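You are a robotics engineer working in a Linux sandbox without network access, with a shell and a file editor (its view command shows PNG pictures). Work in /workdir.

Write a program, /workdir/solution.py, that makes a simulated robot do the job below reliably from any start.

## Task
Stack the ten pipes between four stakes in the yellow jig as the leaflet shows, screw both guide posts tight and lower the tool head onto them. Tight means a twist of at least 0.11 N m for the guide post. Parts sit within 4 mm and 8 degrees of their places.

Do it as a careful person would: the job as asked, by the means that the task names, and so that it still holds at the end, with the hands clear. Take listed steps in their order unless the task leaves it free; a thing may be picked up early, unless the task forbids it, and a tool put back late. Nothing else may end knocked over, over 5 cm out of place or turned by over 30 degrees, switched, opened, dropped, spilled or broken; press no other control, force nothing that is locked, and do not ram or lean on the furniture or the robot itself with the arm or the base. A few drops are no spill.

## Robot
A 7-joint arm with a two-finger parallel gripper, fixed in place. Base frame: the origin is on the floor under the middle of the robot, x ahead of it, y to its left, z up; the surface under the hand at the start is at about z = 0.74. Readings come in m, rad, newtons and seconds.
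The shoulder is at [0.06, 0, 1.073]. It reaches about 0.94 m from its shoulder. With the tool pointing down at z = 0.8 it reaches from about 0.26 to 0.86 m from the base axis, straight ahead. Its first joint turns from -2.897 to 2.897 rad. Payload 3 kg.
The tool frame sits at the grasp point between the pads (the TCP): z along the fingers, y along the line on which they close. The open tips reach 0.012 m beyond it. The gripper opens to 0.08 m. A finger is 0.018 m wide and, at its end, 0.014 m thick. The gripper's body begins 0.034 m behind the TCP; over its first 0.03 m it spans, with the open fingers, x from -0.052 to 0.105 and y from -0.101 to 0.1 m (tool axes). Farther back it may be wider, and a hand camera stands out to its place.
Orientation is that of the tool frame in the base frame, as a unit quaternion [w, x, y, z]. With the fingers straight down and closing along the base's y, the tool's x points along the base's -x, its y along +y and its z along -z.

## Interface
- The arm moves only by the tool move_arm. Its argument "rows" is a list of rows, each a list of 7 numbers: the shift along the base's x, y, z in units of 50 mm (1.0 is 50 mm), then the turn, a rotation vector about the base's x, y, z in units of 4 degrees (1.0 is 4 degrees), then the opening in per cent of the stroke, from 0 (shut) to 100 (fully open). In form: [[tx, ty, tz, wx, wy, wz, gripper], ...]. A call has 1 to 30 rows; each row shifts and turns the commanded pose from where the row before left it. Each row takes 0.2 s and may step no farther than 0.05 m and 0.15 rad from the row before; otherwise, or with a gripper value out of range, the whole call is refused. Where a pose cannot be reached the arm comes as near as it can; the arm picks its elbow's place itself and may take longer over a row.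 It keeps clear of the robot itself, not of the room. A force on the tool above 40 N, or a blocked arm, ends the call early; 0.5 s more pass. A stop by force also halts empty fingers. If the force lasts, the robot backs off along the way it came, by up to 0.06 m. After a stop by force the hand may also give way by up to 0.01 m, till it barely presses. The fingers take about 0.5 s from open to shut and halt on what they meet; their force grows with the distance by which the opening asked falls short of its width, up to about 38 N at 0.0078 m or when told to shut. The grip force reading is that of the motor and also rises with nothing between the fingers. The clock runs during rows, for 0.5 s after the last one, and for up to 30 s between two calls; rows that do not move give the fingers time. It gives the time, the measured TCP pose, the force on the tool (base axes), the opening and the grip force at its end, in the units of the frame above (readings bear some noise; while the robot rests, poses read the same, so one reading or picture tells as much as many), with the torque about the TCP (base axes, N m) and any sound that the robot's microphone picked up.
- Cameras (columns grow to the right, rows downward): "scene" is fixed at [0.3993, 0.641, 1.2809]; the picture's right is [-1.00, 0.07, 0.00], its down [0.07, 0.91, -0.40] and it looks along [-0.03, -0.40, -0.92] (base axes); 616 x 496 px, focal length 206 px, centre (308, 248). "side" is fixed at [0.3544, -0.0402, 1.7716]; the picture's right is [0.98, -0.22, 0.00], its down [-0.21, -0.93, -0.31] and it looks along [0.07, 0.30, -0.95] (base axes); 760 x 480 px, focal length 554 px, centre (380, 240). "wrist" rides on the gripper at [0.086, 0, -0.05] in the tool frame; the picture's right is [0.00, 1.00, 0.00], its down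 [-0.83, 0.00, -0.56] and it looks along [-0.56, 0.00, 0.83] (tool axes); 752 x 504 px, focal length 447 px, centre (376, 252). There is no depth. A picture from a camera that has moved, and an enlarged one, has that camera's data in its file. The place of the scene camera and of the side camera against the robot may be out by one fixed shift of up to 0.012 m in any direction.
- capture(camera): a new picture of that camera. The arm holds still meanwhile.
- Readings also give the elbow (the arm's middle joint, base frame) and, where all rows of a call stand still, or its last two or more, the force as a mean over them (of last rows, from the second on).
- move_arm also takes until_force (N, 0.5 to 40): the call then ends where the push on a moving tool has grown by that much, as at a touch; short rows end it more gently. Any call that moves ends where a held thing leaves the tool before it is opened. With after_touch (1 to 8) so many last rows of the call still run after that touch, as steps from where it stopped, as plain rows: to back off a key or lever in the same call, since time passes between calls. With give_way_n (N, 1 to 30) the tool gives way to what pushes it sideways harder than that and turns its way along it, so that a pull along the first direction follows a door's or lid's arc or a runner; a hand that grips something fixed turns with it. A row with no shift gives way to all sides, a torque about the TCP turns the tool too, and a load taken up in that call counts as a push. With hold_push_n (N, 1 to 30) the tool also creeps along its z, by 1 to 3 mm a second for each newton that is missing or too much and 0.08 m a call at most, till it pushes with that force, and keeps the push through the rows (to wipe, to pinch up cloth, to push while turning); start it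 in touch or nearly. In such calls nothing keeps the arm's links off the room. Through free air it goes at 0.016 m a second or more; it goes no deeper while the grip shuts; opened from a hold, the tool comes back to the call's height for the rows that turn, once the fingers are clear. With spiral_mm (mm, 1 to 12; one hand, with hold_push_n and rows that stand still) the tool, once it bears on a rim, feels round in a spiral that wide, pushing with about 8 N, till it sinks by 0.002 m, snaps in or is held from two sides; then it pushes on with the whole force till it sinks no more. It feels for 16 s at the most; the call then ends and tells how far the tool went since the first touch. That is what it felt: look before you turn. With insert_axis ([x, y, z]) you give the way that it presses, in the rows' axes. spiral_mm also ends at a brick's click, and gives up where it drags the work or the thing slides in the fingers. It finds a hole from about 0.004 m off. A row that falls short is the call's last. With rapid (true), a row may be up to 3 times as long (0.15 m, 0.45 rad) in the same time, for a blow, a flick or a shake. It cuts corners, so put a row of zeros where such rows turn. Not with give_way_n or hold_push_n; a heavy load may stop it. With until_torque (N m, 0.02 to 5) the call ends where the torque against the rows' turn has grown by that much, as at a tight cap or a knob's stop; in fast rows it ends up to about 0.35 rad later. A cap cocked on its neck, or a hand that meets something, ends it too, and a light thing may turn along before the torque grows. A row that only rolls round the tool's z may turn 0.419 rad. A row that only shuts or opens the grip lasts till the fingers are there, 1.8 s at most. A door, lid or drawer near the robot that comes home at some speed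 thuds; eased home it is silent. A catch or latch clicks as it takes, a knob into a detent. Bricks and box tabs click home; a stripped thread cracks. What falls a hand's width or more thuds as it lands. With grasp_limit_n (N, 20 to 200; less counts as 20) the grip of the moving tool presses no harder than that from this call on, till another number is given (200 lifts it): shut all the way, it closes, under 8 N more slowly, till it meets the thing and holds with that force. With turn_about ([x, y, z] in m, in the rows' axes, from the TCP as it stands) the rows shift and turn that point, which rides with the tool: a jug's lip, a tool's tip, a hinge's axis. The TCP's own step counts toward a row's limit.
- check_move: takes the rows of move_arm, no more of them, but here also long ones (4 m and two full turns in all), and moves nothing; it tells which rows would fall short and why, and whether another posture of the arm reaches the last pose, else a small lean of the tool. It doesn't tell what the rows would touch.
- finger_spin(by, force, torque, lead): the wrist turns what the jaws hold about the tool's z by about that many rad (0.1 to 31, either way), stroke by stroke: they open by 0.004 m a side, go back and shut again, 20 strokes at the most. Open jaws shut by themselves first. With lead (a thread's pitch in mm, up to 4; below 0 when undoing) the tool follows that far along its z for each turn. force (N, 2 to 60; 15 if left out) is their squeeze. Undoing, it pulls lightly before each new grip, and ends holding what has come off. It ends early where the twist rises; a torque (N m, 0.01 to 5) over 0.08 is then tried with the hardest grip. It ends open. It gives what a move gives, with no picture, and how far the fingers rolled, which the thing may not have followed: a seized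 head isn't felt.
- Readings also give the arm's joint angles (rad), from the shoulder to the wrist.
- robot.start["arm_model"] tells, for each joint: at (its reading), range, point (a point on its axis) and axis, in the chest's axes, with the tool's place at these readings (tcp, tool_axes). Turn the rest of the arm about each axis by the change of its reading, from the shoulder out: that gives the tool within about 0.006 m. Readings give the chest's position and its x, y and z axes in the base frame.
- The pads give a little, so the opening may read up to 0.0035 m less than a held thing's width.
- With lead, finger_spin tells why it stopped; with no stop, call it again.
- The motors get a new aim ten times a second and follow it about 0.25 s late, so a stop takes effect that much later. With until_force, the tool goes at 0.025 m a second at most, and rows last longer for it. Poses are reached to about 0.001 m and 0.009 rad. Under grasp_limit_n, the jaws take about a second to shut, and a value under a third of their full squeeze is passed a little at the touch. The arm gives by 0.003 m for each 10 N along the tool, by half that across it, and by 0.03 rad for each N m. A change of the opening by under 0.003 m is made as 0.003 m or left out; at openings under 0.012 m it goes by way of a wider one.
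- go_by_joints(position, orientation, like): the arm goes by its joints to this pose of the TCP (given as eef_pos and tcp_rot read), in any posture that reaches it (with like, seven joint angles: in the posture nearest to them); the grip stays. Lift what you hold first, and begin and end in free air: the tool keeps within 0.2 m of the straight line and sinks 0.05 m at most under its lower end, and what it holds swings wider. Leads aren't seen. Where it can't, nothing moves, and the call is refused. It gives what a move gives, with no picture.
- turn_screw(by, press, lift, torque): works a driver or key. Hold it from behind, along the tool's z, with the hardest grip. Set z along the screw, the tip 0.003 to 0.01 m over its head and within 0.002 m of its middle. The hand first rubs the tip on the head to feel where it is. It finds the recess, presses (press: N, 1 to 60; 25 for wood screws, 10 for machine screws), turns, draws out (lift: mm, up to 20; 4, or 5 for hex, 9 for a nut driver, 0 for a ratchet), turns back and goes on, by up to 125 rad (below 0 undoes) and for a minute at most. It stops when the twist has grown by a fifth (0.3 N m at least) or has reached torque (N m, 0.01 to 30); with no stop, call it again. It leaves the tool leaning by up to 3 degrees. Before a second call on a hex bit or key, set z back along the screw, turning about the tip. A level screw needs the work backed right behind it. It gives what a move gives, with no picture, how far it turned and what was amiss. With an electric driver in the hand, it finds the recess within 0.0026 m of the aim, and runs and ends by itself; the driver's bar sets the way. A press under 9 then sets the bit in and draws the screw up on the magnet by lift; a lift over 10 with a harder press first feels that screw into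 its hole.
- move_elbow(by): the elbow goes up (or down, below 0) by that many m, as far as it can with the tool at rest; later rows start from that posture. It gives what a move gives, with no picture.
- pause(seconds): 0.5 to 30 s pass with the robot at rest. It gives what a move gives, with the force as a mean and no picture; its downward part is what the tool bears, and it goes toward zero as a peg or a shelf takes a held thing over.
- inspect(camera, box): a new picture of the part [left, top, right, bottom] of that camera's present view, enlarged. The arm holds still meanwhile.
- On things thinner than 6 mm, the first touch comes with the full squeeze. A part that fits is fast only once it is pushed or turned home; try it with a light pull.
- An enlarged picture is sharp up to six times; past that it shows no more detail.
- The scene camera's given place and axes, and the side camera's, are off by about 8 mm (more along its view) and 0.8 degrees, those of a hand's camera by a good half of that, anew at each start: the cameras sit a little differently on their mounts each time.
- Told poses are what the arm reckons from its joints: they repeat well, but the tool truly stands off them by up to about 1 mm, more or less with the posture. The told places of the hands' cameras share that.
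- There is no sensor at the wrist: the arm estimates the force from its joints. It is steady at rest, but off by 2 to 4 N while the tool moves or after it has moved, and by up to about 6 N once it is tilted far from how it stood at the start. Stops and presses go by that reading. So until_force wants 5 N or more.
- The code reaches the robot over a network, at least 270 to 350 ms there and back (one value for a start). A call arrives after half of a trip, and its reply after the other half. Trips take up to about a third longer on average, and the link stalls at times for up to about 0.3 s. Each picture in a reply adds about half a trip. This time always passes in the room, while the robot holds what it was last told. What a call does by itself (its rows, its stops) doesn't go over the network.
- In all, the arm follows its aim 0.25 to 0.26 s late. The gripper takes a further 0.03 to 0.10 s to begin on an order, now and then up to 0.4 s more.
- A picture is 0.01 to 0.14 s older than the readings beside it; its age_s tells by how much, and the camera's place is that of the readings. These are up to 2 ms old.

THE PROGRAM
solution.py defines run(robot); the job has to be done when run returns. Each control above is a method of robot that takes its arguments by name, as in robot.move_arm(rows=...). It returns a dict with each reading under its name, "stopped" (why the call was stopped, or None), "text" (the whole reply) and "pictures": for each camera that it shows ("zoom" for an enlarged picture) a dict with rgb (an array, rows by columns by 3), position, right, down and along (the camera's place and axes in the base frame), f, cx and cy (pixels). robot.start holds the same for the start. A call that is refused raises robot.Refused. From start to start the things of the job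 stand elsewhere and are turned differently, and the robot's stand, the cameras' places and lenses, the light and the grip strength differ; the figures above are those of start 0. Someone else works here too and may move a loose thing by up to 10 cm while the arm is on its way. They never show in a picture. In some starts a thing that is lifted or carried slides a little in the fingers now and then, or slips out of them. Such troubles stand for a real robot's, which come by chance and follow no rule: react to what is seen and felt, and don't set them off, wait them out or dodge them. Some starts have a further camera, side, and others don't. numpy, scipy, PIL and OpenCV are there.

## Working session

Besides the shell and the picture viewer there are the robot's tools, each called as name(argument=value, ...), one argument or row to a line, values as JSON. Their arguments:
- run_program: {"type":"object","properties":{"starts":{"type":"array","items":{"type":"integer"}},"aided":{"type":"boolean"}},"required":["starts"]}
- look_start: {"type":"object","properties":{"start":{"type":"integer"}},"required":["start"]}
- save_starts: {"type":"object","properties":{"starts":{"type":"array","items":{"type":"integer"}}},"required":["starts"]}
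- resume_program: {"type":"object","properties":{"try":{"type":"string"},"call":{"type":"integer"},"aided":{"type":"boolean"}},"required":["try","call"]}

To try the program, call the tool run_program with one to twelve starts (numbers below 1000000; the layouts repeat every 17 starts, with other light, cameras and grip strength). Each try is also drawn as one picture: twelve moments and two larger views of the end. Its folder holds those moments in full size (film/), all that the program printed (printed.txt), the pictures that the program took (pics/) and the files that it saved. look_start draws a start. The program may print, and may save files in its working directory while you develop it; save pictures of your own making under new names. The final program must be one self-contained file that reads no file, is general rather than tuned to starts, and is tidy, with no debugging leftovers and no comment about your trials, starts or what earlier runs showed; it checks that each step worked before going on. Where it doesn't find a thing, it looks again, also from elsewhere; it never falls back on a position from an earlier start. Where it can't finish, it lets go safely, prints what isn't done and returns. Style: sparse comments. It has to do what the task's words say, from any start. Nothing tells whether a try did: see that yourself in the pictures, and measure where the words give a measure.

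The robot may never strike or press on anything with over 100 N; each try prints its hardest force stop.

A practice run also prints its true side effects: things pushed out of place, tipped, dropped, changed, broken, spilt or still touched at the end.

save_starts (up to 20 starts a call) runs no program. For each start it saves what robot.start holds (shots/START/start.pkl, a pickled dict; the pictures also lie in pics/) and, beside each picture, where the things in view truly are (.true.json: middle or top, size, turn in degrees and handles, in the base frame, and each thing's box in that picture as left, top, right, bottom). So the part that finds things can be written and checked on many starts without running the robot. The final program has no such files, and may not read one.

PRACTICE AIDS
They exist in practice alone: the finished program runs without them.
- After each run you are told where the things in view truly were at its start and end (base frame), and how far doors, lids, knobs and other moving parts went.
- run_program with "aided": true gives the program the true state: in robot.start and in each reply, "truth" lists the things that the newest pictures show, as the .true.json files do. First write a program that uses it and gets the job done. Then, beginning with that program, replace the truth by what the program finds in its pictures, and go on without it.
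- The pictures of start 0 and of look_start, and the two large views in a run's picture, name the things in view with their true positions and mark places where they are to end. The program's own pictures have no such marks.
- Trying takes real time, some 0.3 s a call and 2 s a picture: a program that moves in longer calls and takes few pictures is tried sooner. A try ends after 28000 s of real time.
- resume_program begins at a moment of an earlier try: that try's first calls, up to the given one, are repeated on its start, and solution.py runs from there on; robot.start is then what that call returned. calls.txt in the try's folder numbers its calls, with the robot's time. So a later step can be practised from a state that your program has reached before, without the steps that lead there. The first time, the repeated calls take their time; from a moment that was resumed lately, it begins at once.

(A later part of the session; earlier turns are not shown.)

```bash
cd /workdir && cat src/d_arm.py src/e_plan.py
```

```text
# ---------------------------------------------------------------- the arm

UPPER_ARM, FOREARM, LONGEST_SPAN, ARM_RADIUS = 0.3266, 0.3928, 0.712, 0.06
MIDDLE_YAW = 45 * DEG


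def wrist_of(T):
    """For tool poses: the way from shoulder to wrist, the level direction of reach, and the forearm's slope."""
    flange = origin(T) - 0.207 * axis(T) - SHOULDER
    out = unit(flange * (1, 1, 0))
    wrist = flange + 0.088 * unit(np.cross(np.cross(Z, out), axis(T)))
    span = np.linalg.norm(wrist, axis=-1)
    dip = np.arccos(np.clip((FOREARM ** 2 + span ** 2 - UPPER_ARM ** 2) / (2 * FOREARM * span), -1, 1))
    return wrist, out, np.arcsin(wrist[..., 2] / span) - dip


def forearm_points(T):
    """The middles of balls that make up the wrist and the forearm."""
    wrist, out, slope = wrist_of(T)
    along = out * np.cos(slope) + Z * np.sin(slope)
    return SHOULDER + wrist + grid((0, -0.07, -0.14), (-0.025, 0.025, 0.075)) @ np.array([along, np.cross(Z, out)])


def polar(T):
    """Tool poses as radius, bearing, height, tilt about x and y, and yaw from the middle of the last joint's range."""
    x, y, z = np.moveaxis(origin(T) - SHOULDER * X, -1, 0)
    bearing, tilt = np.arctan2(y, x), swing(-Z, axis(T))
    back = -axis(pose(turn=-tilt) @ T, 0)
    yaw = (np.arctan2(back[..., 1], back[..., 0]) - bearing - MIDDLE_YAW + np.pi) % (2 * np.pi) - np.pi
    return np.stack([np.hypot(x, y), bearing, z, tilt[..., 0], tilt[..., 1], yaw], -1)


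def cartesian(q):
    radius, bearing, z, tilt_x, tilt_y, yaw = q.T
    point = np.c_[radius * np.cos(bearing), radius * np.sin(bearing), z] + SHOULDER * X
    return pose(point, np.c_[tilt_x, tilt_y, 0 * z]) @ pose(turn=np.outer(yaw + bearing + MIDDLE_YAW, Z)) @ DOWN


def strain(T):
    """How awkward tool poses are for the arm; infinite where they are out of its reach."""
    (wrist, out, slope), q = wrist_of(T), polar(T)
    span, tilt, yaw = np.linalg.norm(wrist, axis=-1), np.hypot(q[..., 3], q[..., 4]), abs(q[..., 5])
    bend = slope + 78 * DEG - np.arctan2(dot(axis(T), out), -T[..., 2, 2])
    cost = 1.5 * tilt ** 2 + 0.05 * yaw ** 2 + 0.6 * ramp(span, 0.68, LONGEST_SPAN) ** 2 + 5 * ramp(-bend, 0.15, 0.9)
    return np.where((span > LONGEST_SPAN) | (span < 0.27) | (yaw > 150 * DEG) | (tilt > 95 * DEG), np.inf, cost)


def eased(count):
    return (1 - np.cos(np.linspace(0, np.pi, int(np.ceil(count * np.pi / 2)) + 1)[1:, None])) / 2


def way(start, goal, height):
    """Three runs of poses: up to a height, across, and down to the goal; drawn in where the arm is too short."""
    corners, legs = polar(np.array([start, start, goal, goal])), []
    corners[1:3, 2] = height
    for a, b in zip(corners, corners[1:]):
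        d = b - a
        length, turn = np.linalg.norm(d[:3] * (1, max(a[0], b[0]), 1)), np.linalg.norm([d[3], d[4], d[1] + d[5]])
        poses = cartesian(a + d * eased(max(length / 0.04, turn / 0.12, 0.1)))
        wrist, out, _ = wrist_of(poses)
        excess = np.maximum(np.linalg.norm(wrist, axis=1, keepdims=True) - LONGEST_SPAN, 0)
        legs.append(shifted(poses, -1.1 * excess * out))
    return legs


class Arm:
    def __init__(self, robot):
        self.robot, self.reading, self.opening = robot, robot.start, 0.08
        self.aim, self.camera = self.pose, Camera()

    @property
    def pose(self):
        return pose(self.reading["eef_pos"], Rotation.from_quat(np.roll(self.reading["tcp_rot"], -1)).as_rotvec())

    def look(self):
        return View(self.robot.capture(camera="wrist")["pictures"]["wrist"], self.camera, rows=380)

    def rows(self, poses):
        return [[*np.r_[(origin(b) - origin(a)) / 0.05, turn_between(a, b) / (4 * DEG)].tolist(),
                 min(self.opening / 0.0008, 100)] for a, b in zip([self.aim, *poses], poses)]

    def reaches(self, poses):
        """Whether the robot says that it can pass through these poses."""
        try:
            return "fall short" not in self.robot.check_move(rows=self.rows(poses))["text"]
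        except self.robot.Refused:
            return False

    def order(self, control, **arguments):
        """Runs a control after which the arm stays wherever it ends; returns why it was stopped."""
        self.reading = getattr(self.robot, control)(**arguments)
        self.aim = self.pose
        return self.reading["stopped"]

    def run(self, poses, **guard):
        """One call through a few poses; returns whether it came to the last."""
        stopped = self.order("move_arm", rows=self.rows(poses), **guard)
        if stopped and (not guard or "left the tool" in stopped):
            raise Upset(stopped)
        shift, turn = origin(poses[-1]) - origin(self.aim), turn_between(self.aim, poses[-1])
        if stopped or np.linalg.norm(shift) > 0.004 or np.linalg.norm(turn) > 0.025:
            return False
        self.aim = shifted(turned(self.aim, 0.8 * turn), 0.8 * shift)
        return True

    def line(self, goal, step):
        shift, turn = origin(goal) - origin(self.aim), turn_between(self.aim, goal)
        parts = eased(np.clip(max(np.linalg.norm(shift) / step, np.linalg.norm(turn) / 0.12), 0.1, 19))
        return [shifted(turned(self.aim, part * turn), part * shift) for part in parts]

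    def follow(self, poses):
        for some in np.array_split(poses, 1 + len(poses) // 30):
            if not self.run(some):
                near = np.linalg.norm(origin(some[-1]) - origin(self.aim)) < 0.1
                if not (near and self.run(self.line(some[-1], 0.03))):
                    self.unwind(0.15)
                    raise Upset("the arm fell short")

    def move(self, goal, step=0.03):
        self.follow(self.line(goal, step))

    def feel(self, goal, step=0.01):
        """Goes straight and slowly till the goal or a touch; returns how far short it ended."""
        self.run(self.line(goal, step), until_force=7.5)
        return np.linalg.norm(origin(goal) - origin(self.pose))

    def grip(self, opening):
        self.opening, aim = opening, self.aim
        if not self.order("move_arm", rows=self.rows([aim])):
            self.aim = aim
        return self.reading["width"]

    def wiggle_down(self, radius):
        self.order("move_arm", rows=self.rows([self.aim] * 5), hold_push_n=9, spiral_mm=radius, insert_axis=[0, 0, -1])

    def twist(self, by, torque):
        """Screws in what is between the fingers; returns whether the torque was reached, and the angle rolled."""
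        stopped = self.order("finger_spin", by=by, force=30, torque=torque, lead=1.5)
        rolled = re.search(r"fingers rolled: (\S+)", self.reading["text"])
        return "rose to the torque" in (stopped or ""), float(rolled[1]) if rolled else 0.0

    def unwind(self, rise=0.0):
        """Takes the arm, in free air, back to its plain posture if it has left that."""
        joints = self.reading["joint angles"]
        if abs(joints[2]) > 0.7 or abs(joints[4]) > 1.3:
            _, bearing, _, _, _, yaw = polar(self.pose)
            plain = [bearing, 0, 0, 2.1, 0, 1.1, -yaw - MIDDLE_YAW]
            try:
                self.order("go_by_joints", position=(origin(self.pose) + rise * Z).tolist(),
                           orientation=list(self.reading["tcp_rot"]), like=[float(a) for a in plain])
            except self.robot.Refused:
                self.order("move_elbow", by=0.3)
# ---------------------------------------------------------------- planning

HOVER = 0.08
POINTINGS = (directions(20, 40)[:, None] @ SPINS[2:24:3] @ DOWN).reshape(-1, 4, 4)
Hold = namedtuple("Hold", "grasp source start spot goal")


def squared(T):
    """The pose turned about its z so that its x points down, or ahead if it stands."""
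    x, y, _ = rotated(T[:3, :3].T, X if abs(T[2, 2]) > 0.9 else -Z)
    return T @ pose(turn=np.arctan2(y, x) * Z)


class Spot:
    """A pose in which a part is taken or let go, depth deep in a socket or on a pin, and the pose it then rests in.

    At a snug spot there is just room for the hand, in the poses given by twins, among the parts already seated."""

    def __init__(self, kind, T, depth=0.0, rest=None, snug=False, touch=True, pull=0 * Z):
        if kind.round and not snug:
            T = squared(T)
        self.kind, self.pose, self.depth, self.snug, self.touch, self.pull = kind, T, depth, snug, touch, pull
        self.hover = depth + 0.018 + (kind.sag if depth else 0)
        self.rest = T if rest is None else rest
        self.twins = pose(turn=[0 * X, np.pi * X]) if snug else kind.twins
        self.body = Thing(kind.shape, self.rest, kind)
        self.part = None

    def holds(self, part):
        off, k = origin(part.pose) - origin(self.rest), self.kind.long_axis
        if self.snug:
            off = off - axis(self.rest) * np.clip(off @ axis(self.rest), -0.02, 0.02)
        return (part.kind is self.kind and np.linalg.norm(off[:2]) < 0.006 and abs(off[2]) < 0.009
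                and abs(axis(part.pose, k) @ axis(self.rest, k)) > 0.99
                and (part.kind is not HEAD or part.pose[2, 2] > 0.99))

    def around(self, tool):
        """The tool poses on the way in and out."""
        raised = shifted(tool, self.pull + np.outer((0, 0.3, 0.6, 1), self.hover * Z))
        return np.r_[[tool], backed(tool, steps(0.015, HOVER, 0.02)), raised]

    def blockers(self, grasp, tool, parts):
        hand = placed(self.around(tool), hand_points(grasp.opening)[0])
        return [part for part in parts if gaps(hand, [part], cap=0.004)[1:].min(initial=1) < 0.0035]

    def error(self):
        return abs((origin(self.part.pose) - origin(self.rest)) @ axis(self.rest))

    def hand_above(self, offset):
        """The easier of the two upright tool poses along a lying pipe, moved from its middle in the tool's axes."""
        tools = self.rest @ self.twins @ DOWN @ pose(turn=-np.pi / 2 * Y) @ pose(offset)
        return tools[strain(tools).argmin()]


def gaps(points, things, room=0.0, cap=0.03):
    """The least distance from the points to the table, and to each thing near them."""
    low, high = points.reshape(-1, 3).min(0) - cap, points.reshape(-1, 3).max(0) + cap
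    near = [thing for thing in things if thing.reaches_into(low, high)]
    return np.array([(d - room).min() for d in (points[..., 2] - TABLE, *(t.distance(points, cap) for t in near))])


class Stop:
    """All ways for the hand to be at a spot, by grasp and twin, with costs that are worked out when needed."""

    def __init__(self, spot, things, arriving=True, movable=()):
        self.spot, self.things, self.movable, self.grasps = spot, things, movable, spot.kind.grasps
        self.tools = (spot.pose @ spot.twins)[None] @ np.array([grasp.pose for grasp in self.grasps])[:, None]
        self.costs = strain(self.tools)
        corners = np.r_[grid((0.021, -0.021), (0.101, -0.101), [-0.034]), grid((0.009, -0.009), (0.022, -0.022), [0.012])]
        self.costs[placed(self.tools, corners)[..., 2].min(-1) < TABLE] = np.inf
        if arriving and (spot.depth or spot.snug):
            self.costs[[not grasp.exact for grasp in self.grasps]] = np.inf
        self.margin = 0.008 if arriving and not (spot.depth or spot.snug) else 0.0005
        self.checked = ~np.isfinite(self.costs)

    def crowding(self, grasp, tool):
        points, room = hand_points(grasp.opening)
        if gaps(placed(tool, points), self.things, room, 0.005).min() < 0.0005:
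            return np.inf
        around = self.spot.around(tool)
        hand = gaps(placed(around, points), self.things, room, 0.012)
        arm = gaps(forearm_points(tool), self.things, ARM_RADIUS, 0.1)
        if min(hand[0], arm.min()) < 0.0005 or (hand[1:] < self.margin).any() or np.isinf(strain(around)).any():
            return np.inf
        return (ramp(hand[0], 0.003, 0) + 3 * np.sum(ramp(hand[1:], 0.008, 0) ** 2) + 5 * np.sum(ramp(arm, 0.04, 0) ** 2)
                + 5 * len(self.spot.blockers(grasp, tool, self.movable)))

    def settle(self, g):
        """Finds the best twin for a grasp; returns whether that was known already."""
        known = True
        while not self.checked[g, t := self.costs[g].argmin()]:
            self.costs[g, t] += self.crowding(self.grasps[g], self.tools[g, t])
            self.checked[g, t], known = True, False
        return known

    def best(self, g):
        t = self.costs[g].argmin()
        return self.spot.pose @ self.spot.twins[t], self.tools[g, t]

    def avoid(self, tool, cost=np.inf):
        """Makes the poses that are like this one dearer."""
        alike = (angle(axis(self.tools), axis(tool)) < 5 * DEG) & (angle(axis(self.tools, 0), axis(tool, 0)) < 20 * DEG)
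        self.costs[alike & (np.linalg.norm(origin(self.tools) - origin(tool), axis=-1) < 0.03)] += cost
        self.checked |= np.isinf(self.costs)


def cheapest(stops, goals):
    """The first hop, as stop and grasp, on the cheapest way from stop 0 to one of the last so many stops."""
    grasp_costs = np.array([grasp.cost for grasp in stops[0].grasps]) + 4
    places = np.array([origin(stop.spot.pose) for stop in stops])
    distances = np.linalg.norm(places[:, None] - places, axis=-1)
    ends = np.array([stop.costs.min(1) for stop in stops])
    for _ in range(1500):
        hops = ends[:, None] + (ends + grasp_costs)
        totals, before = dijkstra(hops.min(2) + distances, indices=0, return_predecessors=True)
        last = len(stops) - goals + totals[-goals:].argmin()
        if totals[last] > 45:
            break
        known = True
        while last:
            pair = before[last], last
            g, last = hops[pair].argmin(), pair[0]
            for k in pair:
                known &= stops[k].settle(g)
                ends[k, g] = stops[k].costs[g].min()
        if known:
            return stops[pair[1]], g
    return None


class Bench:
    """What is known to be on the bench. Its frame is the jig's, on the table."""

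    def __init__(self, jig):
        self.jig, self.frame = jig, jig.pose @ pose(-PLATE * Z)
        self.backdrop = Thing(BACKDROP, self.frame @ pose(0.17 * Y) @ LEAN)
        self.fixtures = [jig, Thing(BEVEL, self.frame), Thing(CLUTTER, self.frame), self.backdrop]
        self.parts, self.laid_out, self.homes, self.seats = [], [], [], list(self.plan())

    def plan(self):
        """The seats in the leaflet's order."""
        on_jig = self.jig.pose
        for y, x in grid((0.045, -0.045), (0.083, -0.083)):
            yield Spot(STAKE, on_jig @ pose((x, y, 0.039)), depth=0.0205)
        lying = pose(turn=-np.pi / 2 * X) @ pose(turn=np.pi / 2 * Z)
        for row, count in enumerate((4, 3, 2, 1)):
            for k in range(count):
                rest = np.array([((count - 1) / 2 - k) * 0.0387, 0, 0.04 + 0.0276 * row])
                # The fingers don't fit between two pipes: one is set down a little aside and rolls home,
                # and the last of a row is let go just over its place from a hand that leans outward.
                last = k > 0 and k == count - 1 and row == 0
                aside = (0, 0, 0.0085) if last else (-0.012, 0, 0.0053 if row else 0.0073) if k else (0, 0, 0)
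                yield Spot(PIPE, on_jig @ pose(rest + aside, -27 * DEG * Y * last) @ lying,
                           rest=on_jig @ pose(rest) @ lying, snug=True, touch=not last)
        for x in (-0.124, 0.124):
            yield Spot(POST, on_jig @ pose((x, 0, 0.145)), depth=0.0055, rest=on_jig @ pose((x, 0, 0.1425)))
        yield Spot(HEAD, on_jig @ pose((0, 0, 0.2115), np.pi / 2 * Z), depth=0.029)

    def point(self, x, y, height=0.0):
        return placed(self.frame, np.array([x, y, height]))

    def contains(self, points):
        return (abs(placed(np.linalg.inv(self.frame), points)[:, :2]) < (0.52, 0.19)).all()

    def things(self, *but):
        return [thing for thing in self.fixtures + self.parts if thing not in but]

    def seated(self):
        return [seat.part for seat in self.seats if seat.part]

    def loose(self):
        return [part for part in self.parts if part not in self.seated()]

    def missing(self, kind):
        return kind.count - sum(part.kind is kind for part in self.parts)

    def note_leaflet(self, T):
        """Once the leaflet is found, the hand needn't keep out of all the room behind the jig."""
        if T is not None:
            self.backdrop.shape, self.backdrop.pose = LEAFLET_ROOM, T

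    def note_holders(self):
        """Adds the racks and sockets under the parts as they were laid out."""
        self.laid_out = list(self.parts)
        places = placed(np.linalg.inv(self.frame), np.array([origin(part.pose) for part in self.parts]))
        for part, (x, y, z) in zip(self.parts, places):
            under = self.frame @ pose((places[abs(places[:, 0] - x) < 0.015, 0].mean(), y, 0))
            if part.kind is PIPE and z > 0.025:
                self.fixtures.append(Thing(CRADLE, under))
            elif part.kind in (STAKE, POST) and abs(part.pose[2, 2]) > 0.98:
                self.fixtures.append(Thing(SOCKET, under))
                self.homes.append(Spot(part.kind, part.pose, depth=0.018 if part.kind is STAKE else 0.0105))

    def match(self):
        """Settles which parts are in their seats."""
        for seat in self.seats:
            seat.part = next((part for part in self.parts if seat.holds(part)), None)

    def in_the_way(self, part):
        return gaps(placed(part.pose, part.kind.skin), [seat.body for seat in self.seats])[1:].min(initial=1) < 0.008

    @staticmethod
    def covering(part, others, moved=0 * Z):
        above = placed(shifted(part.pose, moved + np.outer((0.01, 0.02, 0.035), Z)), part.kind.skin)
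        return [other for other in others if other is not part and gaps(above, [other]).min() < -0.002]

    def source(self, part):
        """The part's spot, with the pull that gets it out from under the stack; None if it is trapped."""
        if not self.covering(part, self.seated()):
            depth = max([spot.depth for spot in self.homes + self.seats if spot.holds(part)], default=0.0)
            return Spot(part.kind, part.pose, depth)
        for length in sorted(steps(-0.14, 0.14, 0.01), key=abs)[3:]:
            pull = length * axis(part.pose, part.kind.long_axis) + 0.002 * Z
            swept = placed(shifted(part.pose, np.outer(steps(0.1, 1, 0.1), pull)), part.kind.skin)
            if (gaps(swept, self.things(part)).min() > -0.003
                    and not self.covering(part, self.seated(), pull * (1 - 0.01 / abs(length)))):
                return Spot(part.kind, part.pose, pull=pull)
        return None

    def rests(self, part, poses):
        """Free spots for the part: its kind's empty sockets, and the table between the fixtures."""
        kind, others = part.kind, [other for other in self.parts if other is not part]
        spots = [home for home in self.homes if home.kind is kind and not home.holds(part)
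                 and gaps(placed(home.pose, kind.skin), others).min() > 0.004]
        keep_off, free = self.things(part) + [seat.body for seat in self.seats], []
        for x, y, yaw in grid(steps(-0.5, 0.48, 0.035), steps(-0.155, 0.125, 0.04), steps(0, 270, 90) * DEG):
            for lying in poses:
                T = self.frame @ pose((x, y, 0), yaw * Z) @ lying
                skin = placed(T, kind.skin[::2])
                if self.contains(skin):
                    free.append((gaps(skin, keep_off, cap=0.06)[1:].min(initial=0.06), T))
        for room, T in sorted(free, key=lambda f: -f[0]):
            if room > 0.015 and not any(np.linalg.norm(origin(T) - origin(spot.pose)) < 0.08 and
                                        np.linalg.norm(turn_between(T, spot.pose)) < 0.1 for spot in spots):
                spots.append(Spot(kind, T))
        return spots

    def pushes(self, part):
        """Level pushes on a lying rod, as point, inward normal and shift; first those toward the most open ground."""
        kind, T, others, found = part.kind, squared(part.pose), self.things(part), []
        ends = {1: kind.shape.low[2], -1: kind.shape.high[2]}
        for side, length in grid(SIDES, (0.025, 0.05, 0.08)):
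            on_end = grid([0], (0, 0.006, -0.006), [ends[side]])
            on_side = grid([0], [-side * kind.girth / 2], (0, 0.7 * ends[1], 0.7 * ends[-1]))
            for points, inward in ((on_end, side * Z), (on_side, side * Y)):
                inward = unit(rotated(T, inward) * (1, 1, 0))
                shift = length * inward
                swept = placed(shifted(T, np.outer(steps(0.2, 1, 0.2), shift) + 0.002 * Z), kind.skin)
                if self.contains(swept[-1]) and gaps(swept, others).min() > -0.0015:
                    above = placed(shifted(T, shift + np.outer((0.02, 0.06), Z)), kind.core)
                    room = np.min([other.distance(above, 0.06) for other in others], 0).mean()
                    found += [(room, point, inward, shift) for point in placed(T, points)]
        return [push[1:] for push in sorted(found, key=lambda push: -push[0])]

    def strokes(self, part):
        """For each push that the shut fingertips have room for, the tool's first and last pose."""
        (hand, room), others = hand_points(0), self.things(part)
        for (point, inward, shift), under in product(self.pushes(part), (0.0035, -0.0025)):
            tools = pose(turn=np.arctan2(inward[1], inward[0]) * Z) @ POINTINGS @ pose(-0.012 * Z)
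            tips = placed(tools, hand[hand[:, 2] > -0.013])
            lowest = tips[..., 2].min(1)
            ahead = np.where(tips[..., 2] - lowest[:, None] < under + part.kind.girth / 2, tips @ inward, -1).max(1)
            tools = shifted(tools, point - np.outer(ahead + 0.004, inward) - np.outer(lowest + under, Z))
            costs = strain(tools) + strain(shifted(tools, shift))
            for tool in tools[np.argsort(costs)[:np.isfinite(costs).sum()]]:
                passed = shifted(tool, np.outer(steps(0, 1, 0.25), shift))
                checks = (tool, [part, *others]), (passed, others), (backed(passed[::4, None], (0.03, 0.06)), others)
                if (all(gaps(placed(poses, hand), things, room, 0.005).min() > 0.0012 for poses, things in checks)
                        and gaps(forearm_points(tool), others, ARM_RADIUS, 0.1).min() > 0.01):
                    yield tool, passed[-1]
                    break

    def stop(self, part, spot, arriving=True, movable=()):
        beside = [self.jig, *self.seated()] if spot.snug else []
        return Stop(spot, self.things(part, *beside, *movable), arriving, movable)
```

```bash
cd /workdir && cat src/f_job.py
```

```text
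# ---------------------------------------------------------------- the job

TALLEST = TABLE + 0.235
TIGHT_ENOUGH, TIGHTER = 0.135, (0.17, 0.21)
THREAD = 18


class Job:
    def __init__(self, robot):
        self.arm, self.bench = Arm(robot), None
        self.tight, self.sighted, self.misses = set(), set(), []
        self.pushes, self.nudges, self.searches = Counter(), Counter(), Counter()
        self.load = self.hold = self.in_hand = None

    # ------------------------------------------------------------ getting about

    def travel(self, goal, floor=TABLE + 0.09):
        """Goes up, across at the lowest clear height, and down to the goal."""
        start, things = self.arm.aim, self.bench.things(self.load) if self.bench else []
        points = hand_points(round(max(self.arm.opening, self.arm.reading["width"]), 3))[0]
        if self.load:
            skin = placed(self.in_hand, self.load.kind.skin)
            points = np.r_[points, skin, skin - self.load.kind.sag * start[2, :3]]
        lowest = max(start[2, 3], goal[2, 3])
        for height in steps(lowest, max(lowest, 1.25), 0.015):
            legs = way(start, goal, height)
            swept = placed(np.r_[legs[0][-1:], legs[1]], points)
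            if swept[..., 2].min() > floor and gaps(swept, things, cap=0.02).min() > 0.013:
                break
        self.arm.follow(np.concatenate(legs))

    def view_of(self, target, yaw, slant, distance):
        """Looks at a point from about that side and slant, with the hand above all that can stand on the bench."""
        turn, lean, far = grid(yaw * np.array([1, 0.75, 0.5]), slant + steps(-8, 32, 8), (0, 0.04, 0.08)).T
        bearing = np.arctan2(target[1], target[0] - SHOULDER[0])
        tools = pose(target, np.outer(bearing + turn * DEG, Z)) @ DOWN @ pose(turn=np.outer(26 - lean, DEG * Y))
        tools = tools @ pose(np.outer(distance + far, (np.sin(26 * DEG), 0, -np.cos(26 * DEG))) - (0.086, 0, -0.05))
        costs = strain(tools) + abs(turn - yaw) / 30 + abs(lean - slant) / 12 + 15 * far
        points, things = hand_points(0.08)[0], self.bench.things() if self.bench else []
        for k in np.argsort(costs)[:np.isfinite(costs).sum()]:
            hand = placed(tools[k], points)
            if hand[:, 2].min() > TALLEST and gaps(hand, things).min() > 0.02:
                self.travel(tools[k], TALLEST)
                self.arm.unwind()
                return [self.arm.look()]
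        return []

    def views_around(self, target, distance):
        yaws = (-75, 0, 75) if polar(self.arm.aim)[5] + MIDDLE_YAW < 0 else (75, 0, -75)
        return [view for yaw in yaws for view in self.view_of(target, yaw, 24, distance)]

    def views_over(self, points):
        return [view for x, y, _ in points for view in self.views_around(np.array([x, y, TABLE + 0.06]), 0.44)]

    # ------------------------------------------------------------ finding things

    def set_up(self):
        """Finds the jig, learns the hand camera's errors from it, and finds the parts."""
        guess = find_jig([View(picture, Camera()) for picture in self.arm.robot.start["pictures"].values()])
        sweep = [SHOULDER * X + (0.55 * np.cos(a), 0.55 * np.sin(a), TABLE) for a in np.array([45, 20, 70, -10, -45]) * DEG]
        for target in ([] if guess is None else [origin(guess)]) + sweep:
            if self.calibrate(target):
                break
        else:
            raise Trouble("the yellow jig wasn't found")
        views = self.jig_views + self.views_over([self.bench.point(x, 0) for x in (0.31, -0.31)])
        self.bench.note_leaflet(find_leaflet(views, self.bench.frame))
        self.survey([], views)
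        self.bench.note_holders()

    def calibrate(self, target):
        camera = self.arm.camera = Camera()
        views = self.view_of(target, 0, 16, 0.46)
        guess = find_jig(views)
        if guess is None:
            return False
        camera.light = balance(views[0], guess)
        views = self.views_around(origin(guess), 0.35) + self.view_of(origin(guess), -30, 42, 0.4)
        jig = Thing(JIG, guess)
        for reaches in ((24, 16, 10, 6), (4, 3, 2, 2, 2)):
            score = align(views, jig, np.array([0.02, 0.02, 0.0003, 0, 0, 0.1]), jig.pose, (), reaches, calibrate=True)
        if score > 0.4:
            self.bench, self.jig_views = Bench(jig), views
        return score > 0.4

    def survey(self, targets, views=()):
        """Looks from all sides at these points, and then elsewhere until every part is accounted for."""
        bench, views = self.bench, [*views, *self.views_over(targets)]
        self.take_stock(views)
        for y in (-0.05, 0.1, -0.2):
            elsewhere = [bench.point(x, y) for x in (0, 0.3, -0.3, 0.5, -0.5)]
            for target in sorted(elsewhere, key=lambda point: np.linalg.norm(point - origin(self.arm.aim))):
                if not any(bench.missing(kind) for kind in KINDS):
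                    return
                views = views[-3:] + self.views_over([target])
                self.take_stock(views)
        if not bench.parts:
            raise Trouble("no parts were found")

    def take_stock(self, views):
        """Forgets the parts that aren't where they were, and searches the pictures for all that are missing."""
        bench = self.bench
        for part in list(bench.parts):
            seeing = [view for view in views if view.shows(view.pixels(origin(part.pose)), 30)]
            if len(seeing) > 1 and not (part in bench.seated() and bench.covering(part, bench.parts)):
                seen = Thing(part.shape, part.pose, part.kind)
                score = align(seeing, seen, spread(0.002, 1), seen.pose, bench.things(part))
                if score < part.kind.sure * (0.4 if part in bench.seated() else 0.85):
                    bench.parts.remove(part)
                elif part not in bench.seated():
                    part.pose = grounded(seen, bench.fixtures).pose
        for kind in KINDS:
            if bench.missing(kind):
                bench.parts += search(views, kind, bench.missing(kind), bench.frame, (0.62, 0.26), bench.things())
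        bench.match()

    def confirm(self, part, sigma):
        """Refines a part's pose by one picture from where the hand is; it has to be there."""
        score = align([self.arm.look()], part, sigma, pose(origin(part.pose)), self.bench.things(part))
        if score < part.kind.likely:
            raise self.doubt(part, f"a {part.kind.name} isn't where it should be")

    def doubt(self, part, why):
        """Forgets where the part is, so that it is looked for afresh."""
        self.bench.parts.remove(part)
        return Upset(why)

    # ------------------------------------------------------------ handling

    def plan(self, part, goals, by_way_of=(), movable=()):
        """The first hop that takes the part toward one of the goals, or None; movable parts may be in its way."""
        bench, arm, source = self.bench, self.arm, self.bench.source(part)
        if source is None or not goals or (bench.covering(part, bench.loose()) and not movable):
            return None
        stops = [bench.stop(part, source, False, movable), *(bench.stop(part, spot) for spot in by_way_of),
                 *(bench.stop(part, spot, True, movable) for spot in goals)]
        for tool in self.misses:
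            stops[0].avoid(tool, 4)
        for _ in range(40):
            hop = cheapest(stops, len(goals))
            if hop is None:
                break
            stop, g = hop
            (start, take), (goal, leave) = stops[0].best(g), stop.best(g)
            there = [*self.waypoints(arm.aim, backed(take, HOVER)), take]
            if not arm.reaches(there):
                stops[0].avoid(take)
            elif not arm.reaches([*there, *self.waypoints(take, leave), backed(leave, HOVER)]):
                stop.avoid(leave)
            else:
                return Hold(part.kind.grasps[g], source, start, stop.spot, goal)
        return None

    @staticmethod
    def waypoints(start, goal):
        up, across, down = way(start, goal, max(start[2, 3], goal[2, 3], TABLE + 0.16) + 0.03)
        return [up[-1], *(some[-1] for some in np.array_split(across, min(4, len(across)))), down[-1]]

    def approach(self, part, grasp):
        """Brings the open fingers round the part."""
        arm = self.arm
        arm.opening = grasp.opening
        self.travel(backed(part.pose @ grasp.pose, HOVER))
        self.confirm(part, spread(np.array([0.002, 0.002, 0.0005]), np.array([0.2, 0.2, 1])))
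        tool = part.pose @ grasp.pose
        arm.move(backed(tool, HOVER - 0.015))
        if arm.feel(tool) > 0.003:
            self.misses.append(tool)
            raise self.doubt(part, "something is in the hand's way")
        if arm.reading["stopped"]:
            arm.move(backed(arm.pose, 0.0012))

    def pick(self, part, hold):
        arm, grasp = self.arm, hold.grasp
        part.pose = hold.start
        self.approach(part, grasp)
        width = arm.grip(0)
        if not -0.005 < width - grasp.width < 0.003:
            arm.grip(grasp.opening)
            self.misses.append(arm.pose)
            raise self.doubt(part, f"the {part.kind.name} isn't between the fingers")
        # The pads centre and square the part; it can only be off along them.
        off = np.linalg.inv(arm.pose) @ part.pose @ grasp.pose
        self.in_hand = pose(origin(off) * (1, 0, 1), turn_between(np.eye(4), off) * Y) @ np.linalg.inv(grasp.pose)
        self.load, self.hold = part, hold
        taken = shifted(arm.aim, hold.source.pull)
        if hold.source.pull.any():
            arm.run(arm.line(taken, 0.02), until_force=15)
        arm.move(shifted(taken, (hold.source.depth + 0.015) * Z), 0.015)
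        if abs(arm.reading["width"] - width) > 0.002:
            arm.feel(taken)
            self.load = None
            raise self.doubt(part, f"the {part.kind.name} slid in the fingers")

    def aim_at(self, spot, goal):
        """The tool pose that puts the held part at the goal, from a picture of the part and of the jig."""
        arm, part, jig = self.arm, self.load, Thing(JIG, self.bench.jig.pose)
        view, part.pose = arm.look(), arm.pose @ self.in_hand
        find_in_hand(view, part, arm.pose, arm.reading["width"])
        self.in_hand = np.linalg.inv(arm.pose) @ part.pose
        if spot in self.bench.seats and part.kind in (STAKE, POST):
            align([view], jig, np.array([0.001, 0.001, 0.0002, 0, 0, 0.001]), jig.pose, self.bench.parts)
        return jig.pose @ np.linalg.inv(self.bench.jig.pose) @ goal @ np.linalg.inv(self.in_hand)

    def lower(self, spot, goal):
        """Brings the held part down to the goal; returns whether it got there."""
        arm = self.arm
        self.travel(shifted(goal @ np.linalg.inv(self.in_hand), spot.hover * Z))
        for radius in (4, 8) if spot.depth else (0,):
            tool = self.aim_at(spot, goal)
            arm.move(shifted(tool, (spot.depth + 0.012) * Z))
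            arm.feel(shifted(tool, -0.005 * Z * spot.touch), 0.003)
            if spot.depth and arm.pose[2, 3] - tool[2, 3] > 0.0022:
                arm.wiggle_down(radius)
            if arm.pose[2, 3] - tool[2, 3] < (spot.depth / 2 or 0.006):
                return True
            arm.move(shifted(arm.pose, (tool[2, 3] + spot.hover - arm.pose[2, 3]) * Z))
        return False

    def let_go(self, opening):
        self.load = None
        self.arm.grip(opening)
        self.arm.move(backed(self.arm.aim, 0.03), 0.008)
        self.arm.move(backed(self.arm.aim, HOVER - 0.03))

    def carry(self, part, hold):
        spot = hold.spot
        self.pick(part, hold)
        if not self.lower(spot, hold.goal):
            raise Upset(f"the {part.kind.name} doesn't go into its place")
        self.let_go(hold.grasp.width + 0.0047 if spot.snug else hold.grasp.opening)
        part.pose = spot.rest
        if spot.depth:
            self.confirm(part, spread(np.array([0.001, 0.001, 0.004]), 0.3))
        elif spot.snug:
            self.sight_along(spot, part)
        else:
            self.survey([origin(spot.pose)])
        self.bench.match()

    def bring(self, part, goals, by_way_of=()):
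        """Moves the part one hop toward one of the goals; returns whether there is a way."""
        hold = self.plan(part, goals, by_way_of)
        if hold:
            self.carry(part, hold)
        return bool(hold)

    def set_aside(self, part):
        k = part.kind.long_axis
        return self.bring(part, [spot for spot in self.bench.rests(part, part.kind.lying[:1])
                                 if np.linalg.norm(origin(spot.pose) - origin(part.pose)) > 0.03
                                 or abs(axis(spot.pose, k) @ axis(part.pose, k)) < 0.98])

    def make_room(self, part, seat):
        """Clears away one of the loose parts that keep the hand from taking this one to the seat."""
        bench = self.bench
        movable = [other for other in bench.loose() if other is not part]
        hold = self.plan(part, [seat], bench.rests(part, part.kind.lying), movable)
        blockers = bench.covering(part, movable)
        for spot, at in ((hold.source, hold.start), (hold.spot, hold.goal)) if hold else ():
            blockers += spot.blockers(hold.grasp, at @ hold.grasp.pose, movable)
        return any((other.kind is seat.kind and self.bring(other, [seat])) or self.set_aside(other) for other in blockers)

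    def push(self, start, end, force):
        arm = self.arm
        arm.opening = 0
        self.travel(backed(start, 0.06))
        if arm.feel(start) > 0.003:
            raise Upset("something is in the hand's way")
        arm.run(arm.line(end, 0.004), until_force=force)
        arm.move(shifted(arm.aim, 0.004 * unit(origin(start) - origin(end))))
        arm.move(backed(arm.aim, 0.06))

    def nudge(self, part):
        """Pushes a lying part that the fingers can't get round to where there is more room."""
        if part.kind.round and abs(part.pose[2, 2]) < 0.6 and self.nudges[part.kind] < 6:
            for start, end in self.bench.strokes(part):
                if self.arm.reaches([*self.waypoints(self.arm.aim, backed(start, 0.06)), start, end]):
                    self.nudges[part.kind] += 1
                    self.push(start, end, 10)
                    self.bench.parts.remove(part)
                    self.survey([origin(end)])
                    return True
        return False

    def fill(self, seat):
        """Takes one step toward filling the seat; returns whether any was possible."""
        bench = self.bench
        strays = [part for part in bench.loose() if bench.in_the_way(part)]
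        if any(part.kind is not seat.kind and self.set_aside(part) for part in strays):
            return True
        parts = [part for part in bench.loose() if part.kind is seat.kind]
        parts.sort(key=lambda part: (part not in strays, part in bench.laid_out, origin(part.pose) @ axis(bench.frame, 1)))
        return any(self.bring(part, [seat]) or self.bring(part, [seat], bench.rests(part, part.kind.lying))
                   or self.make_room(part, seat) or self.nudge(part) for part in parts[:4])

    def sight_along(self, seat, pipe):
        """Checks from above its end that a pipe lies in its seat, and measures how far along."""
        self.travel(seat.hand_above(-0.1 * Z + 0.03 * X))
        view, pipe.pose = self.arm.look(), seat.rest
        clear = find_mouth(view, pipe, 0.003, 0) > 0.5
        score = align([view], pipe, spread(np.array([0.001, 0.002, 0.0002]), 0.5), pipe.pose, self.bench.things(pipe))
        if not clear or score < 0.3 * PIPE.sure:
            raise self.doubt(pipe, "a pipe isn't in its seat")
        self.sighted.add(pipe)

    def square_up(self, seat):
        """Pushes a pipe that sticks out of the stack home with the shut fingertips; returns whether it could."""
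        bench, pipe = self.bench, seat.part
        home = seat.hand_above(-0.011 * Z)
        out = (origin(pipe.pose) - origin(seat.rest)) @ axis(home, 0)
        home, start = (home @ pose(np.sign(out) * beyond * X) for beyond in (0.0785, 0.085 + abs(out)))
        hand = placed(np.array([start, home]), hand_points(0)[0])
        if gaps(hand, bench.things(pipe)).min() < 0.001:
            return any(gaps(hand, [part]).min() < 0.001 and self.set_aside(part) for part in bench.loose())
        self.push(start, home, 20)
        self.sight_along(seat, pipe)
        return True

    def tighten(self, seat):
        arm, post = self.arm, seat.part
        stop = self.bench.stop(post, Spot(POST, pose(origin(post.pose))), arriving=False)
        stop.settle(0)
        post.pose = stop.best(0)[0]
        self.approach(post, POST.grasps[0])
        rolled = 0.0
        for _ in range(4):
            tight, turn = arm.twist(30, TIGHT_ENOUGH)
            rolled += turn
            if tight:
                break
        # A weak grip slips before the higher twists, and then has given all it can.
        for torque in TIGHTER:
            if not arm.twist(1, torque)[0]:
                break
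        self.let_go(POST.grasps[0].opening)
        post.pose = seat.rest
        self.confirm(post, spread(np.array([0.001, 0.001, 0.004]), 0.3))
        if not tight or (rolled < 0.8 * THREAD and post.pose[2, 3] > seat.rest[2, 3]):
            raise Upset("a guide post isn't screwed home")
        self.tight.add(seat)

    def free_hand(self):
        """Puts back what the hand still holds, and draws it away."""
        arm = self.arm
        if self.load and arm.reading["width"] > self.hold.grasp.width / 2:
            back = False
            with suppress(Upset):
                arm.move(shifted(arm.aim, 0.02 * Z))
                back = self.lower(self.hold.source, self.hold.start)
            if not back and arm.reading["width"] > self.hold.grasp.width / 2:
                with suppress(Upset):
                    arm.feel(shifted(arm.aim, (TABLE + 0.02 - arm.aim[2, 3]) * Z))
        if self.load:
            self.bench.parts.remove(self.load)
        self.load = None
        arm.grip(max(arm.opening, arm.reading["width"] + 0.008))
        arm.run(arm.line(backed(arm.aim, 0.05), 0.015), until_force=15)

    def look_afresh(self, seat):
        """Searches anew for the parts of which none could be brought to the seat."""
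        bench = self.bench
        self.searches[seat] += 1
        if self.searches[seat] > 2:
            raise Trouble(f"no {seat.kind.name} can be brought to its place")
        parts = [part for part in bench.loose() if part.kind is seat.kind]
        bench.parts = [part for part in bench.parts if part not in parts]
        self.survey([origin(part.pose) for part in parts[:2]] or [origin(seat.pose)])

    def step(self):
        """Does the next thing that is left to do; returns whether there was any."""
        bench = self.bench
        bench.match()
        self.tight = {seat for seat in self.tight if seat.part}
        for seat in bench.seats:
            if seat.kind is PIPE and seat.part and not bench.covering(seat.part, bench.parts):
                if seat.part not in self.sighted:
                    self.sight_along(seat, seat.part)
                    return True
                if seat.error() > 0.0022 and self.pushes[seat] < 4:
                    self.pushes[seat] += 1
                    if self.square_up(seat):
                        return True
            if seat.part and (seat.kind is not POST or seat in self.tight):
                continue
            if seat.part:
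                self.tighten(seat)
            elif not self.fill(seat):
                # A stake that can't be had yet may come free as the pipes go; it still fits in afterwards.
                if seat.kind is STAKE and not all(s.part for s in bench.seats if s.kind is PIPE):
                    continue
                self.look_afresh(seat)
            return True
        return False

    def work(self):
        """Takes step after step, looking the bench over after each upset and once more at the end."""
        upsets, ready, pending, inspected = 0, False, False, False
        for _ in range(70):
            try:
                if not ready:
                    self.set_up()
                elif pending:
                    self.free_hand()
                    self.survey([origin(self.arm.pose)])
                ready, pending = True, False
                if self.step():
                    inspected = False
                elif inspected:
                    return
                else:
                    self.survey([self.bench.point(0, 0)])
                    inspected = True
            except Upset as error:
                print(f"Looking again: {error}.")
                upsets, pending = upsets + 1, True
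                if upsets > 15:
                    break
        raise Trouble("too many steps went wrong")

    def withdraw(self):
        for _ in range(3):
            with suppress(Upset):
                if self.load or self.arm.pose[2, 3] < TALLEST:
                    self.free_hand()
                self.travel(cartesian(np.array([[0.4, polar(self.arm.aim)[1], TALLEST + 0.17, 0, 0, 0]]))[0])
                return
        print("The hand may not be clear of the work.")

    def left_to_do(self):
        seats = self.bench.seats if self.bench else []
        left = [f"place {count} x {kind.name}" for kind in KINDS
                if (count := kind.count - sum(seat.kind is kind and bool(seat.part) for seat in seats))]
        return left + [f"tighten {count} x guide post" for count in [POST.count - len(self.tight)] if count]


def run(robot):
    job = Job(robot)
    try:
        job.work()
    except (Trouble, robot.Refused) as error:
        print(f"Stopping: {error}.")
    job.withdraw()
    left = job.left_to_do()
    print("Not done: " + ", ".join(left) if left else "Done: the stack is built, the posts are tight, the head is on.")
```

```bash
cd /workdir && cat t_all.py build.py tail.py ed.py; cat drops.py offs.py
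```

```text
import show
from show import *
import re,time
exec(dev.source('e').replace('\n','\n'),show.__dict__)
import os; VAR=os.environ.get('VAR','')
if 'A' in VAR: exec(dev.source('c').replace('(1 - np.mean(in_line, 0))','1'),show.__dict__); search=show.search; fit_at=show.fit_at
_f=fit_at; S=[]
def fit_at(*a):
    r=_f(*a); S.append(r[0]); return r
show.fit_at=fit_at
runs={}
for d in sorted(glob.glob('runs/0[12]*/pics.pkl')): runs[d[:-9].split('start')[1]]=d[:-9]
names=list(runs)[int(sys.argv[1])::2] if len(sys.argv)==2 else sys.argv[2:]
for run in names:
    d=runs[run]
    try:
        P=pickle.load(open(d+'/pics.pkl','rb')); o=eval(re.search(r'FRAME (.*)',open(d+'/log.txt').read())[1]); P[10]
    except Exception: continue
    c=Camera(); P[0]["mount"],P[0]["light"]=c.mount,c.light; v0=view_of(P[0]); light=balance(v0,find_jig([v0]))
    if 'B' in VAR: light=P[10]['light']
    for p in P[:11]: p['mount'],p['light']=P[10]['mount'],light
    views=[view_of(p) for p in P[1:11]]
    b=show.Bench(Thing(JIG,pose(np.array(o)+PLATE*Z,-45*DEG*Z))); out=[]; L=find_leaflet(views,b.frame); b.note_leaflet(L)
    for kind in KINDS:
        S.clear(); found=search(views,kind,kind.count,b.frame,(.62,.26),b.things()); b.parts+=found; s=sorted(S,reverse=True)+[0]*11
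        out.append('%s %d %.2f %.2f %2d'%(kind.name[-4:],len(found),s[kind.count-1],s[kind.count],len(S)))
    print('%5s'%run,' | '.join(out),'' if L is not None else 'NOLEAF',flush=True)
import sys,dev
open('/workdir/solution.py','w').write(dev.source()+''.join(open(f'/workdir/{t}.py').read() for t in sys.argv[1:]))


# ======== debug tail
import builtins, pickle, time, traceback
_LOG, _PICS, _STATE = [], [], {}
np.set_printoptions(precision=1, suppress=True, linewidth=200)
_U, _V = np.array([1, -1, 0]) / 2 ** .5, np.array([1, 1, 0]) / 2 ** .5
def _log(*a):
    job = _STATE.get('job'); _LOG.append(('%6.1f ' % job.arm.reading['time'] if job else '') + ' '.join(map(str, a)))
def print(*a): _log('PRINT', *a); 'held thing left' in a[0] or 'forced' in a[0] or _STATE.setdefault('said', []).append(' '.join(map(str, a)).replace('Looking again', '')[:50])
def _b(p):
    job = _STATE['job']
    return (placed(np.linalg.inv(job.bench.frame), np.array(p)) if job.bench else np.array(p)) * 1000
def _desc(T):
    q = polar(T); return '%s tilt %.0f yaw %.0f span %.3f' % (_b(origin(T)).round(), np.hypot(q[3], q[4]) / DEG, q[5] / DEG + 45, np.linalg.norm(wrist_of(T)[0]))
def _err(part):
    tr = [np.array(t['centre']) for t in _STATE.get('truth') or [] if part.kind.name in t['name']]
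    if not tr: return ''
    e = min(placed(part.pose, (part.shape.low + part.shape.high) / 2) - tr, key=np.linalg.norm)
    return 'err %s' % (np.array([e @ _U, e @ _V, e[2]]) * 1000)
def _wrap(cls, name, after=None, before=None):
    f = getattr(cls, name) if cls else globals()[name]
    def g(*a, **k):
        if before: before(*a, **k)
        t = time.process_time(); r = f(*a, **k); _STATE['dt'] = time.process_time() - t
        if after: after(r, *a, **k)
        return r
    if cls: setattr(cls, name, g)
    else: globals()[name] = g
def _look(self):
    r = self.robot.capture(camera='wrist'); _STATE['truth'] = r.get('truth'); p = dict(r['pictures']['wrist'])
    _PICS.append(dict(t=self.reading['time'], pic={**p, 'rgb': cv2.imencode('.jpg', p['rgb'], [1, 97])[1]}, truth=r.get('truth'), tool=self.pose,
                      mount=self.camera.mount, light=self.camera.light))
    return View(p, self.camera, rows=380)
Arm.look = _look
def _order(r, self, control, **k):
    x = self.reading; _STATE['q'] = np.maximum(_STATE.get('q', 0), np.abs(x['joint angles']))
    if r and 'left the tool' in r: _STATE.setdefault('said', []).append('LOST %s at %s' % (_STATE['job'].load and _STATE['job'].load.kind.name, _b(origin(self.pose)).round()))
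    if r or control != 'move_arm' or len(k) > 1 or 'short' in x['text'].split('truth')[0] or 'out of reach' in x['text']:
        _log('  ', control, {a: b for a, b in k.items() if a != 'rows'}, 'z %.4f' % x['eef_pos'][2], 'F', x['contact_force'], 'Tz', x['ft_torque'][2], 'w', x['width'], (r or '').replace('the force on the tool changed by as much as was asked', 'TOUCH').split(';')[0][:110],
             [l[:150] for l in x['text'].split('\n') if not l.startswith(('joints allow', 'stopped', 'mean force')) and l.split(':')[0] not in ('time', 'eef_pos', 'tcp_rot', 'contact_force', 'ft_torque', 'width', 'gripper_force', 'joint angles', 'elbow', 'chest position', 'chest axes', 'stopped', 'truth')][:4] or '')
_wrap(Arm, 'order', _order)
_wrap(Arm, 'grip', lambda r, s, o: o or _log('   grip', r, s.reading['gripper_force'], np.round(s.reading['joint angles'], 2).tolist()))
_wrap(Arm, 'feel', lambda r, s, *g: _log('   feel short %.1f' % (r * 1000)))
_wrap(Arm, 'reaches', lambda r, s, p: r or _log('   no reach', _desc(p[-1])))
def _aligned(r, views, thing, sigma, frame, *a, **k):
    _STATE.setdefault('first', []).append(r)
    if not _STATE.get('searching'):
        old = _STATE['old']
        _log('   align', thing.kind.name if thing.kind else 'jig/other', len(views), 'pic', len(_PICS) - 1, '%.2f' % r, 'moved', (_b(origin(thing.pose)) - _b(origin(old))), 'turn %.1f' % (np.linalg.norm(turn_between(old, thing.pose)) / DEG), _err(thing) if thing.kind else '')
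        _PICS[-1].setdefault('fits', []).append((thing.kind.name if thing.kind else 'jig', old, thing.pose))
_wrap(None, 'align', _aligned, lambda v, thing, *a, **k: _STATE.update(old=thing.pose))
def _searched(r, views, kind, wanted, *a):
    _STATE['searching'] = False
    _log('search', kind.name, len(r), 'of', wanted, 'views', len(views), 'pic', len(_PICS) - 1, 't %.1f' % _STATE['dt'], _STATE.pop('scores', ''), *['%s %s' % (_b(origin(p.pose)).round(), np.round(rotated(np.linalg.inv(_STATE['job'].bench.frame), axis(p.pose)), 2).tolist()) for p in r if wanted < 4])
    _PICS[-1].setdefault('fits', []).extend((kind.name, p.pose, p.pose) for p in r)
_wrap(None, 'search', _searched, lambda *a: _STATE.update(searching=True))
def _inhand(r, view, part, tool, width):
    _STATE['searching'] = False; old = _STATE['old2']
    _log('   inhand', part.kind.name, 'pic', len(_PICS) - 1, '%.2f' % _STATE['first'][0], 'n', len(_STATE['first']), 'w', width, 'moved', (_b(origin(part.pose)) - _b(origin(old))), 'turn %.1f' % (np.linalg.norm(turn_between(old, part.pose)) / DEG), _err(part))
    _PICS[-1].setdefault('fits', []).append((part.kind.name, old, part.pose))
_wrap(None, 'find_in_hand', _inhand, lambda v, part, *a: _STATE.update(searching=True, old2=part.pose, first=[]))
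_wrap(None, 'find_mouth', lambda r, v, p, *a: _log('   mouth %.2f' % r, 'moved', _b(origin(p.pose)) - _b(origin(_STATE['old3']))) or _STATE.setdefault('first', []).append(r), lambda v, p, *a: _STATE.update(old3=p.pose))
_wrap(Job, 'square_up', lambda r, s, seat: _STATE.setdefault('said', []).append('push %s %.1f' % (r, seat.error() * 1000)), lambda s, seat: _log('SQUARE %.1f' % (seat.error() * 1000)))
_wrap(None, 'fit_at', lambda r, *a: _STATE.setdefault('scores', []).append(round(float(r[0]), 2)))
_wrap(Job, 'plan', lambda r, s, part, goals, via=(), mov=(): _log('PLAN', part.kind.name, len(goals), len(via) + 1000 * len(mov), 't %.1f' % _STATE['dt'], *((_desc(r.start @ r.grasp.pose), '->', _desc(r.goal @ r.grasp.pose), 'g', origin(r.grasp.pose) * 1000) if r else ('none',))))
_wrap(Bench, 'note_leaflet', lambda r, s, T: _log('LEAF', T is not None and _b(origin(T)).round()) or T is None and _STATE.setdefault('said', []).append('NO LEAF'))
_wrap(Job, 'tighten', before=lambda s, seat: _log('TIGHTEN'))
_wrap(Job, 'calibrate', lambda r, s, t: _log('CAL', r, s.arm.camera.mount * 1000, s.arm.camera.light, r and np.round(origin(s.bench.frame), 4).tolist()))
_wrap(Job, '__init__', lambda r, s, robot: _STATE.update(job=s))
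_run = run
def run(robot):
    _first = robot.start.get('truth')
    try:
        _run(robot)
    except Exception:
        _log(traceback.format_exc()); _STATE.setdefault('said', []).append('CRASH ' + traceback.format_exc()[-200:])
    job = _STATE['job']
    if job.bench:
        _log('FRAME', np.round(origin(job.bench.frame), 4).tolist())
    if job.bench and _STATE.get('truth') and _first:
        seen = {}
        for c in ('scene', 'wrist'):
            for t in robot.capture(camera=c).get('truth') or []: seen[t['name'], tuple(t['centre'])] = t
        J = np.array([t for t in _first if t['name'] == 'guide post'][0]['centre']) - .4 * _U + .045 * _V
        want = {'pipe': [((n - 1) / 2 - k) * .0387 * _U + (.79 + .0276 * r) * Z for r, n in enumerate((4, 3, 2, 1)) for k in range(n)],
                'stake': [a * _U + b * _V + .789 * Z for a in (.083, -.083) for b in (.045, -.045)], 'post': [a * _U + .862 * Z for a in (.124, -.124)], 'head': [.94 * Z]}
        worst = {}
        for (n, c), t in seen.items():
            k = n.split()[-1]; e = min(np.array(c) - J * (1, 1, 0) - want[k], key=np.linalg.norm)
            _log('END', n, np.array([e @ _U, e @ _V, e[2]]) * 1000, t['yaw'], t['tilt']); worst.setdefault(k, []).append(np.linalg.norm(e) * 1000)
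        _STATE.setdefault('said', []).append(' '.join('%d %s %.1f' % (len(v), k, max(v)) for k, v in worst.items()))
    open('log.txt', 'w').write('\n'.join(_LOG)); pickle.dump(_PICS, open('pics.pkl', 'wb'))
    builtins.print(_STATE.get('said'), _STATE['q'][[0, 2, 4]])
_wrap(Job, 'push', before=lambda s, a, b, f: _log('PUSH', _desc(a), _b(origin(b)) - _b(origin(a))) or f < 15 and _STATE.setdefault('said', []).append('NUDGE'))
def sub(f,a,b,n=1):
    import glob
    f=glob.glob('/workdir/src/'+f+'*')[0] if len(f)==1 else f
    s=open(f).read(); assert a in s,(f,a); open(f,'w').write(s.replace(a,b) if n==0 else s.replace(a,b,n))
# forced drops: the thousands digit of the start picks what is dropped
import os
_S = int(os.getcwd().split('start')[-1]); _rng = np.random.default_rng(_S)
_PLAN = {0: [(STAKE, k) for k in range(4)], 1: [(STAKE, int(_rng.integers(4))), (PIPE, int(_rng.integers(10)))],
         2: [(POST, int(_rng.integers(2))), (HEAD, 0)],
         3: [(PIPE, int(k)) for k in _rng.choice(10, 2, replace=False)],
         4: [(STAKE, int(_rng.integers(4))), (POST, int(_rng.integers(2)))],
         5: [(HEAD, 0)], 6: [(POST, int(_rng.integers(2)))], 7: [(PIPE, int(_rng.integers(10)))], 8: [(STAKE, int(_rng.integers(4)))],
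         9: [(STAKE, 0), (STAKE, 1), (STAKE, 2), (STAKE, 3), (POST, 0), (POST, 1)]}[_S // 1000 % 10]
_follow, _lower = Arm.follow, Job.lower
def _lower2(self, spot, goal):
    seats = [s for s in self.bench.seats if s.kind is spot.kind]
    if spot in seats and (spot.kind, seats.index(spot)) in _PLAN and not any(p.kind is STAKE and p is not self.load and abs(p.pose[2, 2]) < .9 for p in self.bench.parts):
        _PLAN.remove((spot.kind, seats.index(spot))); _STATE['drop'] = _rng.uniform() * 0.85
    return _lower(self, spot, goal)
def _follow2(self, poses):
    f = _STATE.pop('drop', None)
    if f is None: return _follow(self, poses)
    n = max(1, int(f * len(poses))); _follow(self, poses[:n]); job = _STATE['job']
    _log('DROP', job.load.kind.name, '%.2f' % f, _desc(self.aim)); _STATE.setdefault('said', []).append('DROP %s %.2f' % (job.load.kind.name, f))
    self.grip(min(self.reading['width'] + 0.006, 0.08)); self.robot.pause(seconds=1); self.grip(0)
    raise Upset('forced')
Arm.follow, Job.lower = _follow2, _lower2
if _S // 1000 % 10 == 0:
    _step = Job.step
    def _step2(self):
        self.bench.match()
        if all(s.part for s in self.bench.seats[:4]): raise Trouble('stakes in')
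        return _step(self)
    Job.step = _step2
# forced axial errors
_aim = Job.aim_at
def _aim_at(self, spot, goal):
    k = self.bench.seats.index(spot) - 4 if spot in self.bench.seats else -1
    d = {0: 0.006, 1: -0.007, 3: -0.005, 4: -0.01, 6: 0.004, 8: 0.012, 9: -0.006}.get(k, 0)
    return shifted(_aim(self, spot, goal), d * _V)
Job.aim_at = _aim_at
```

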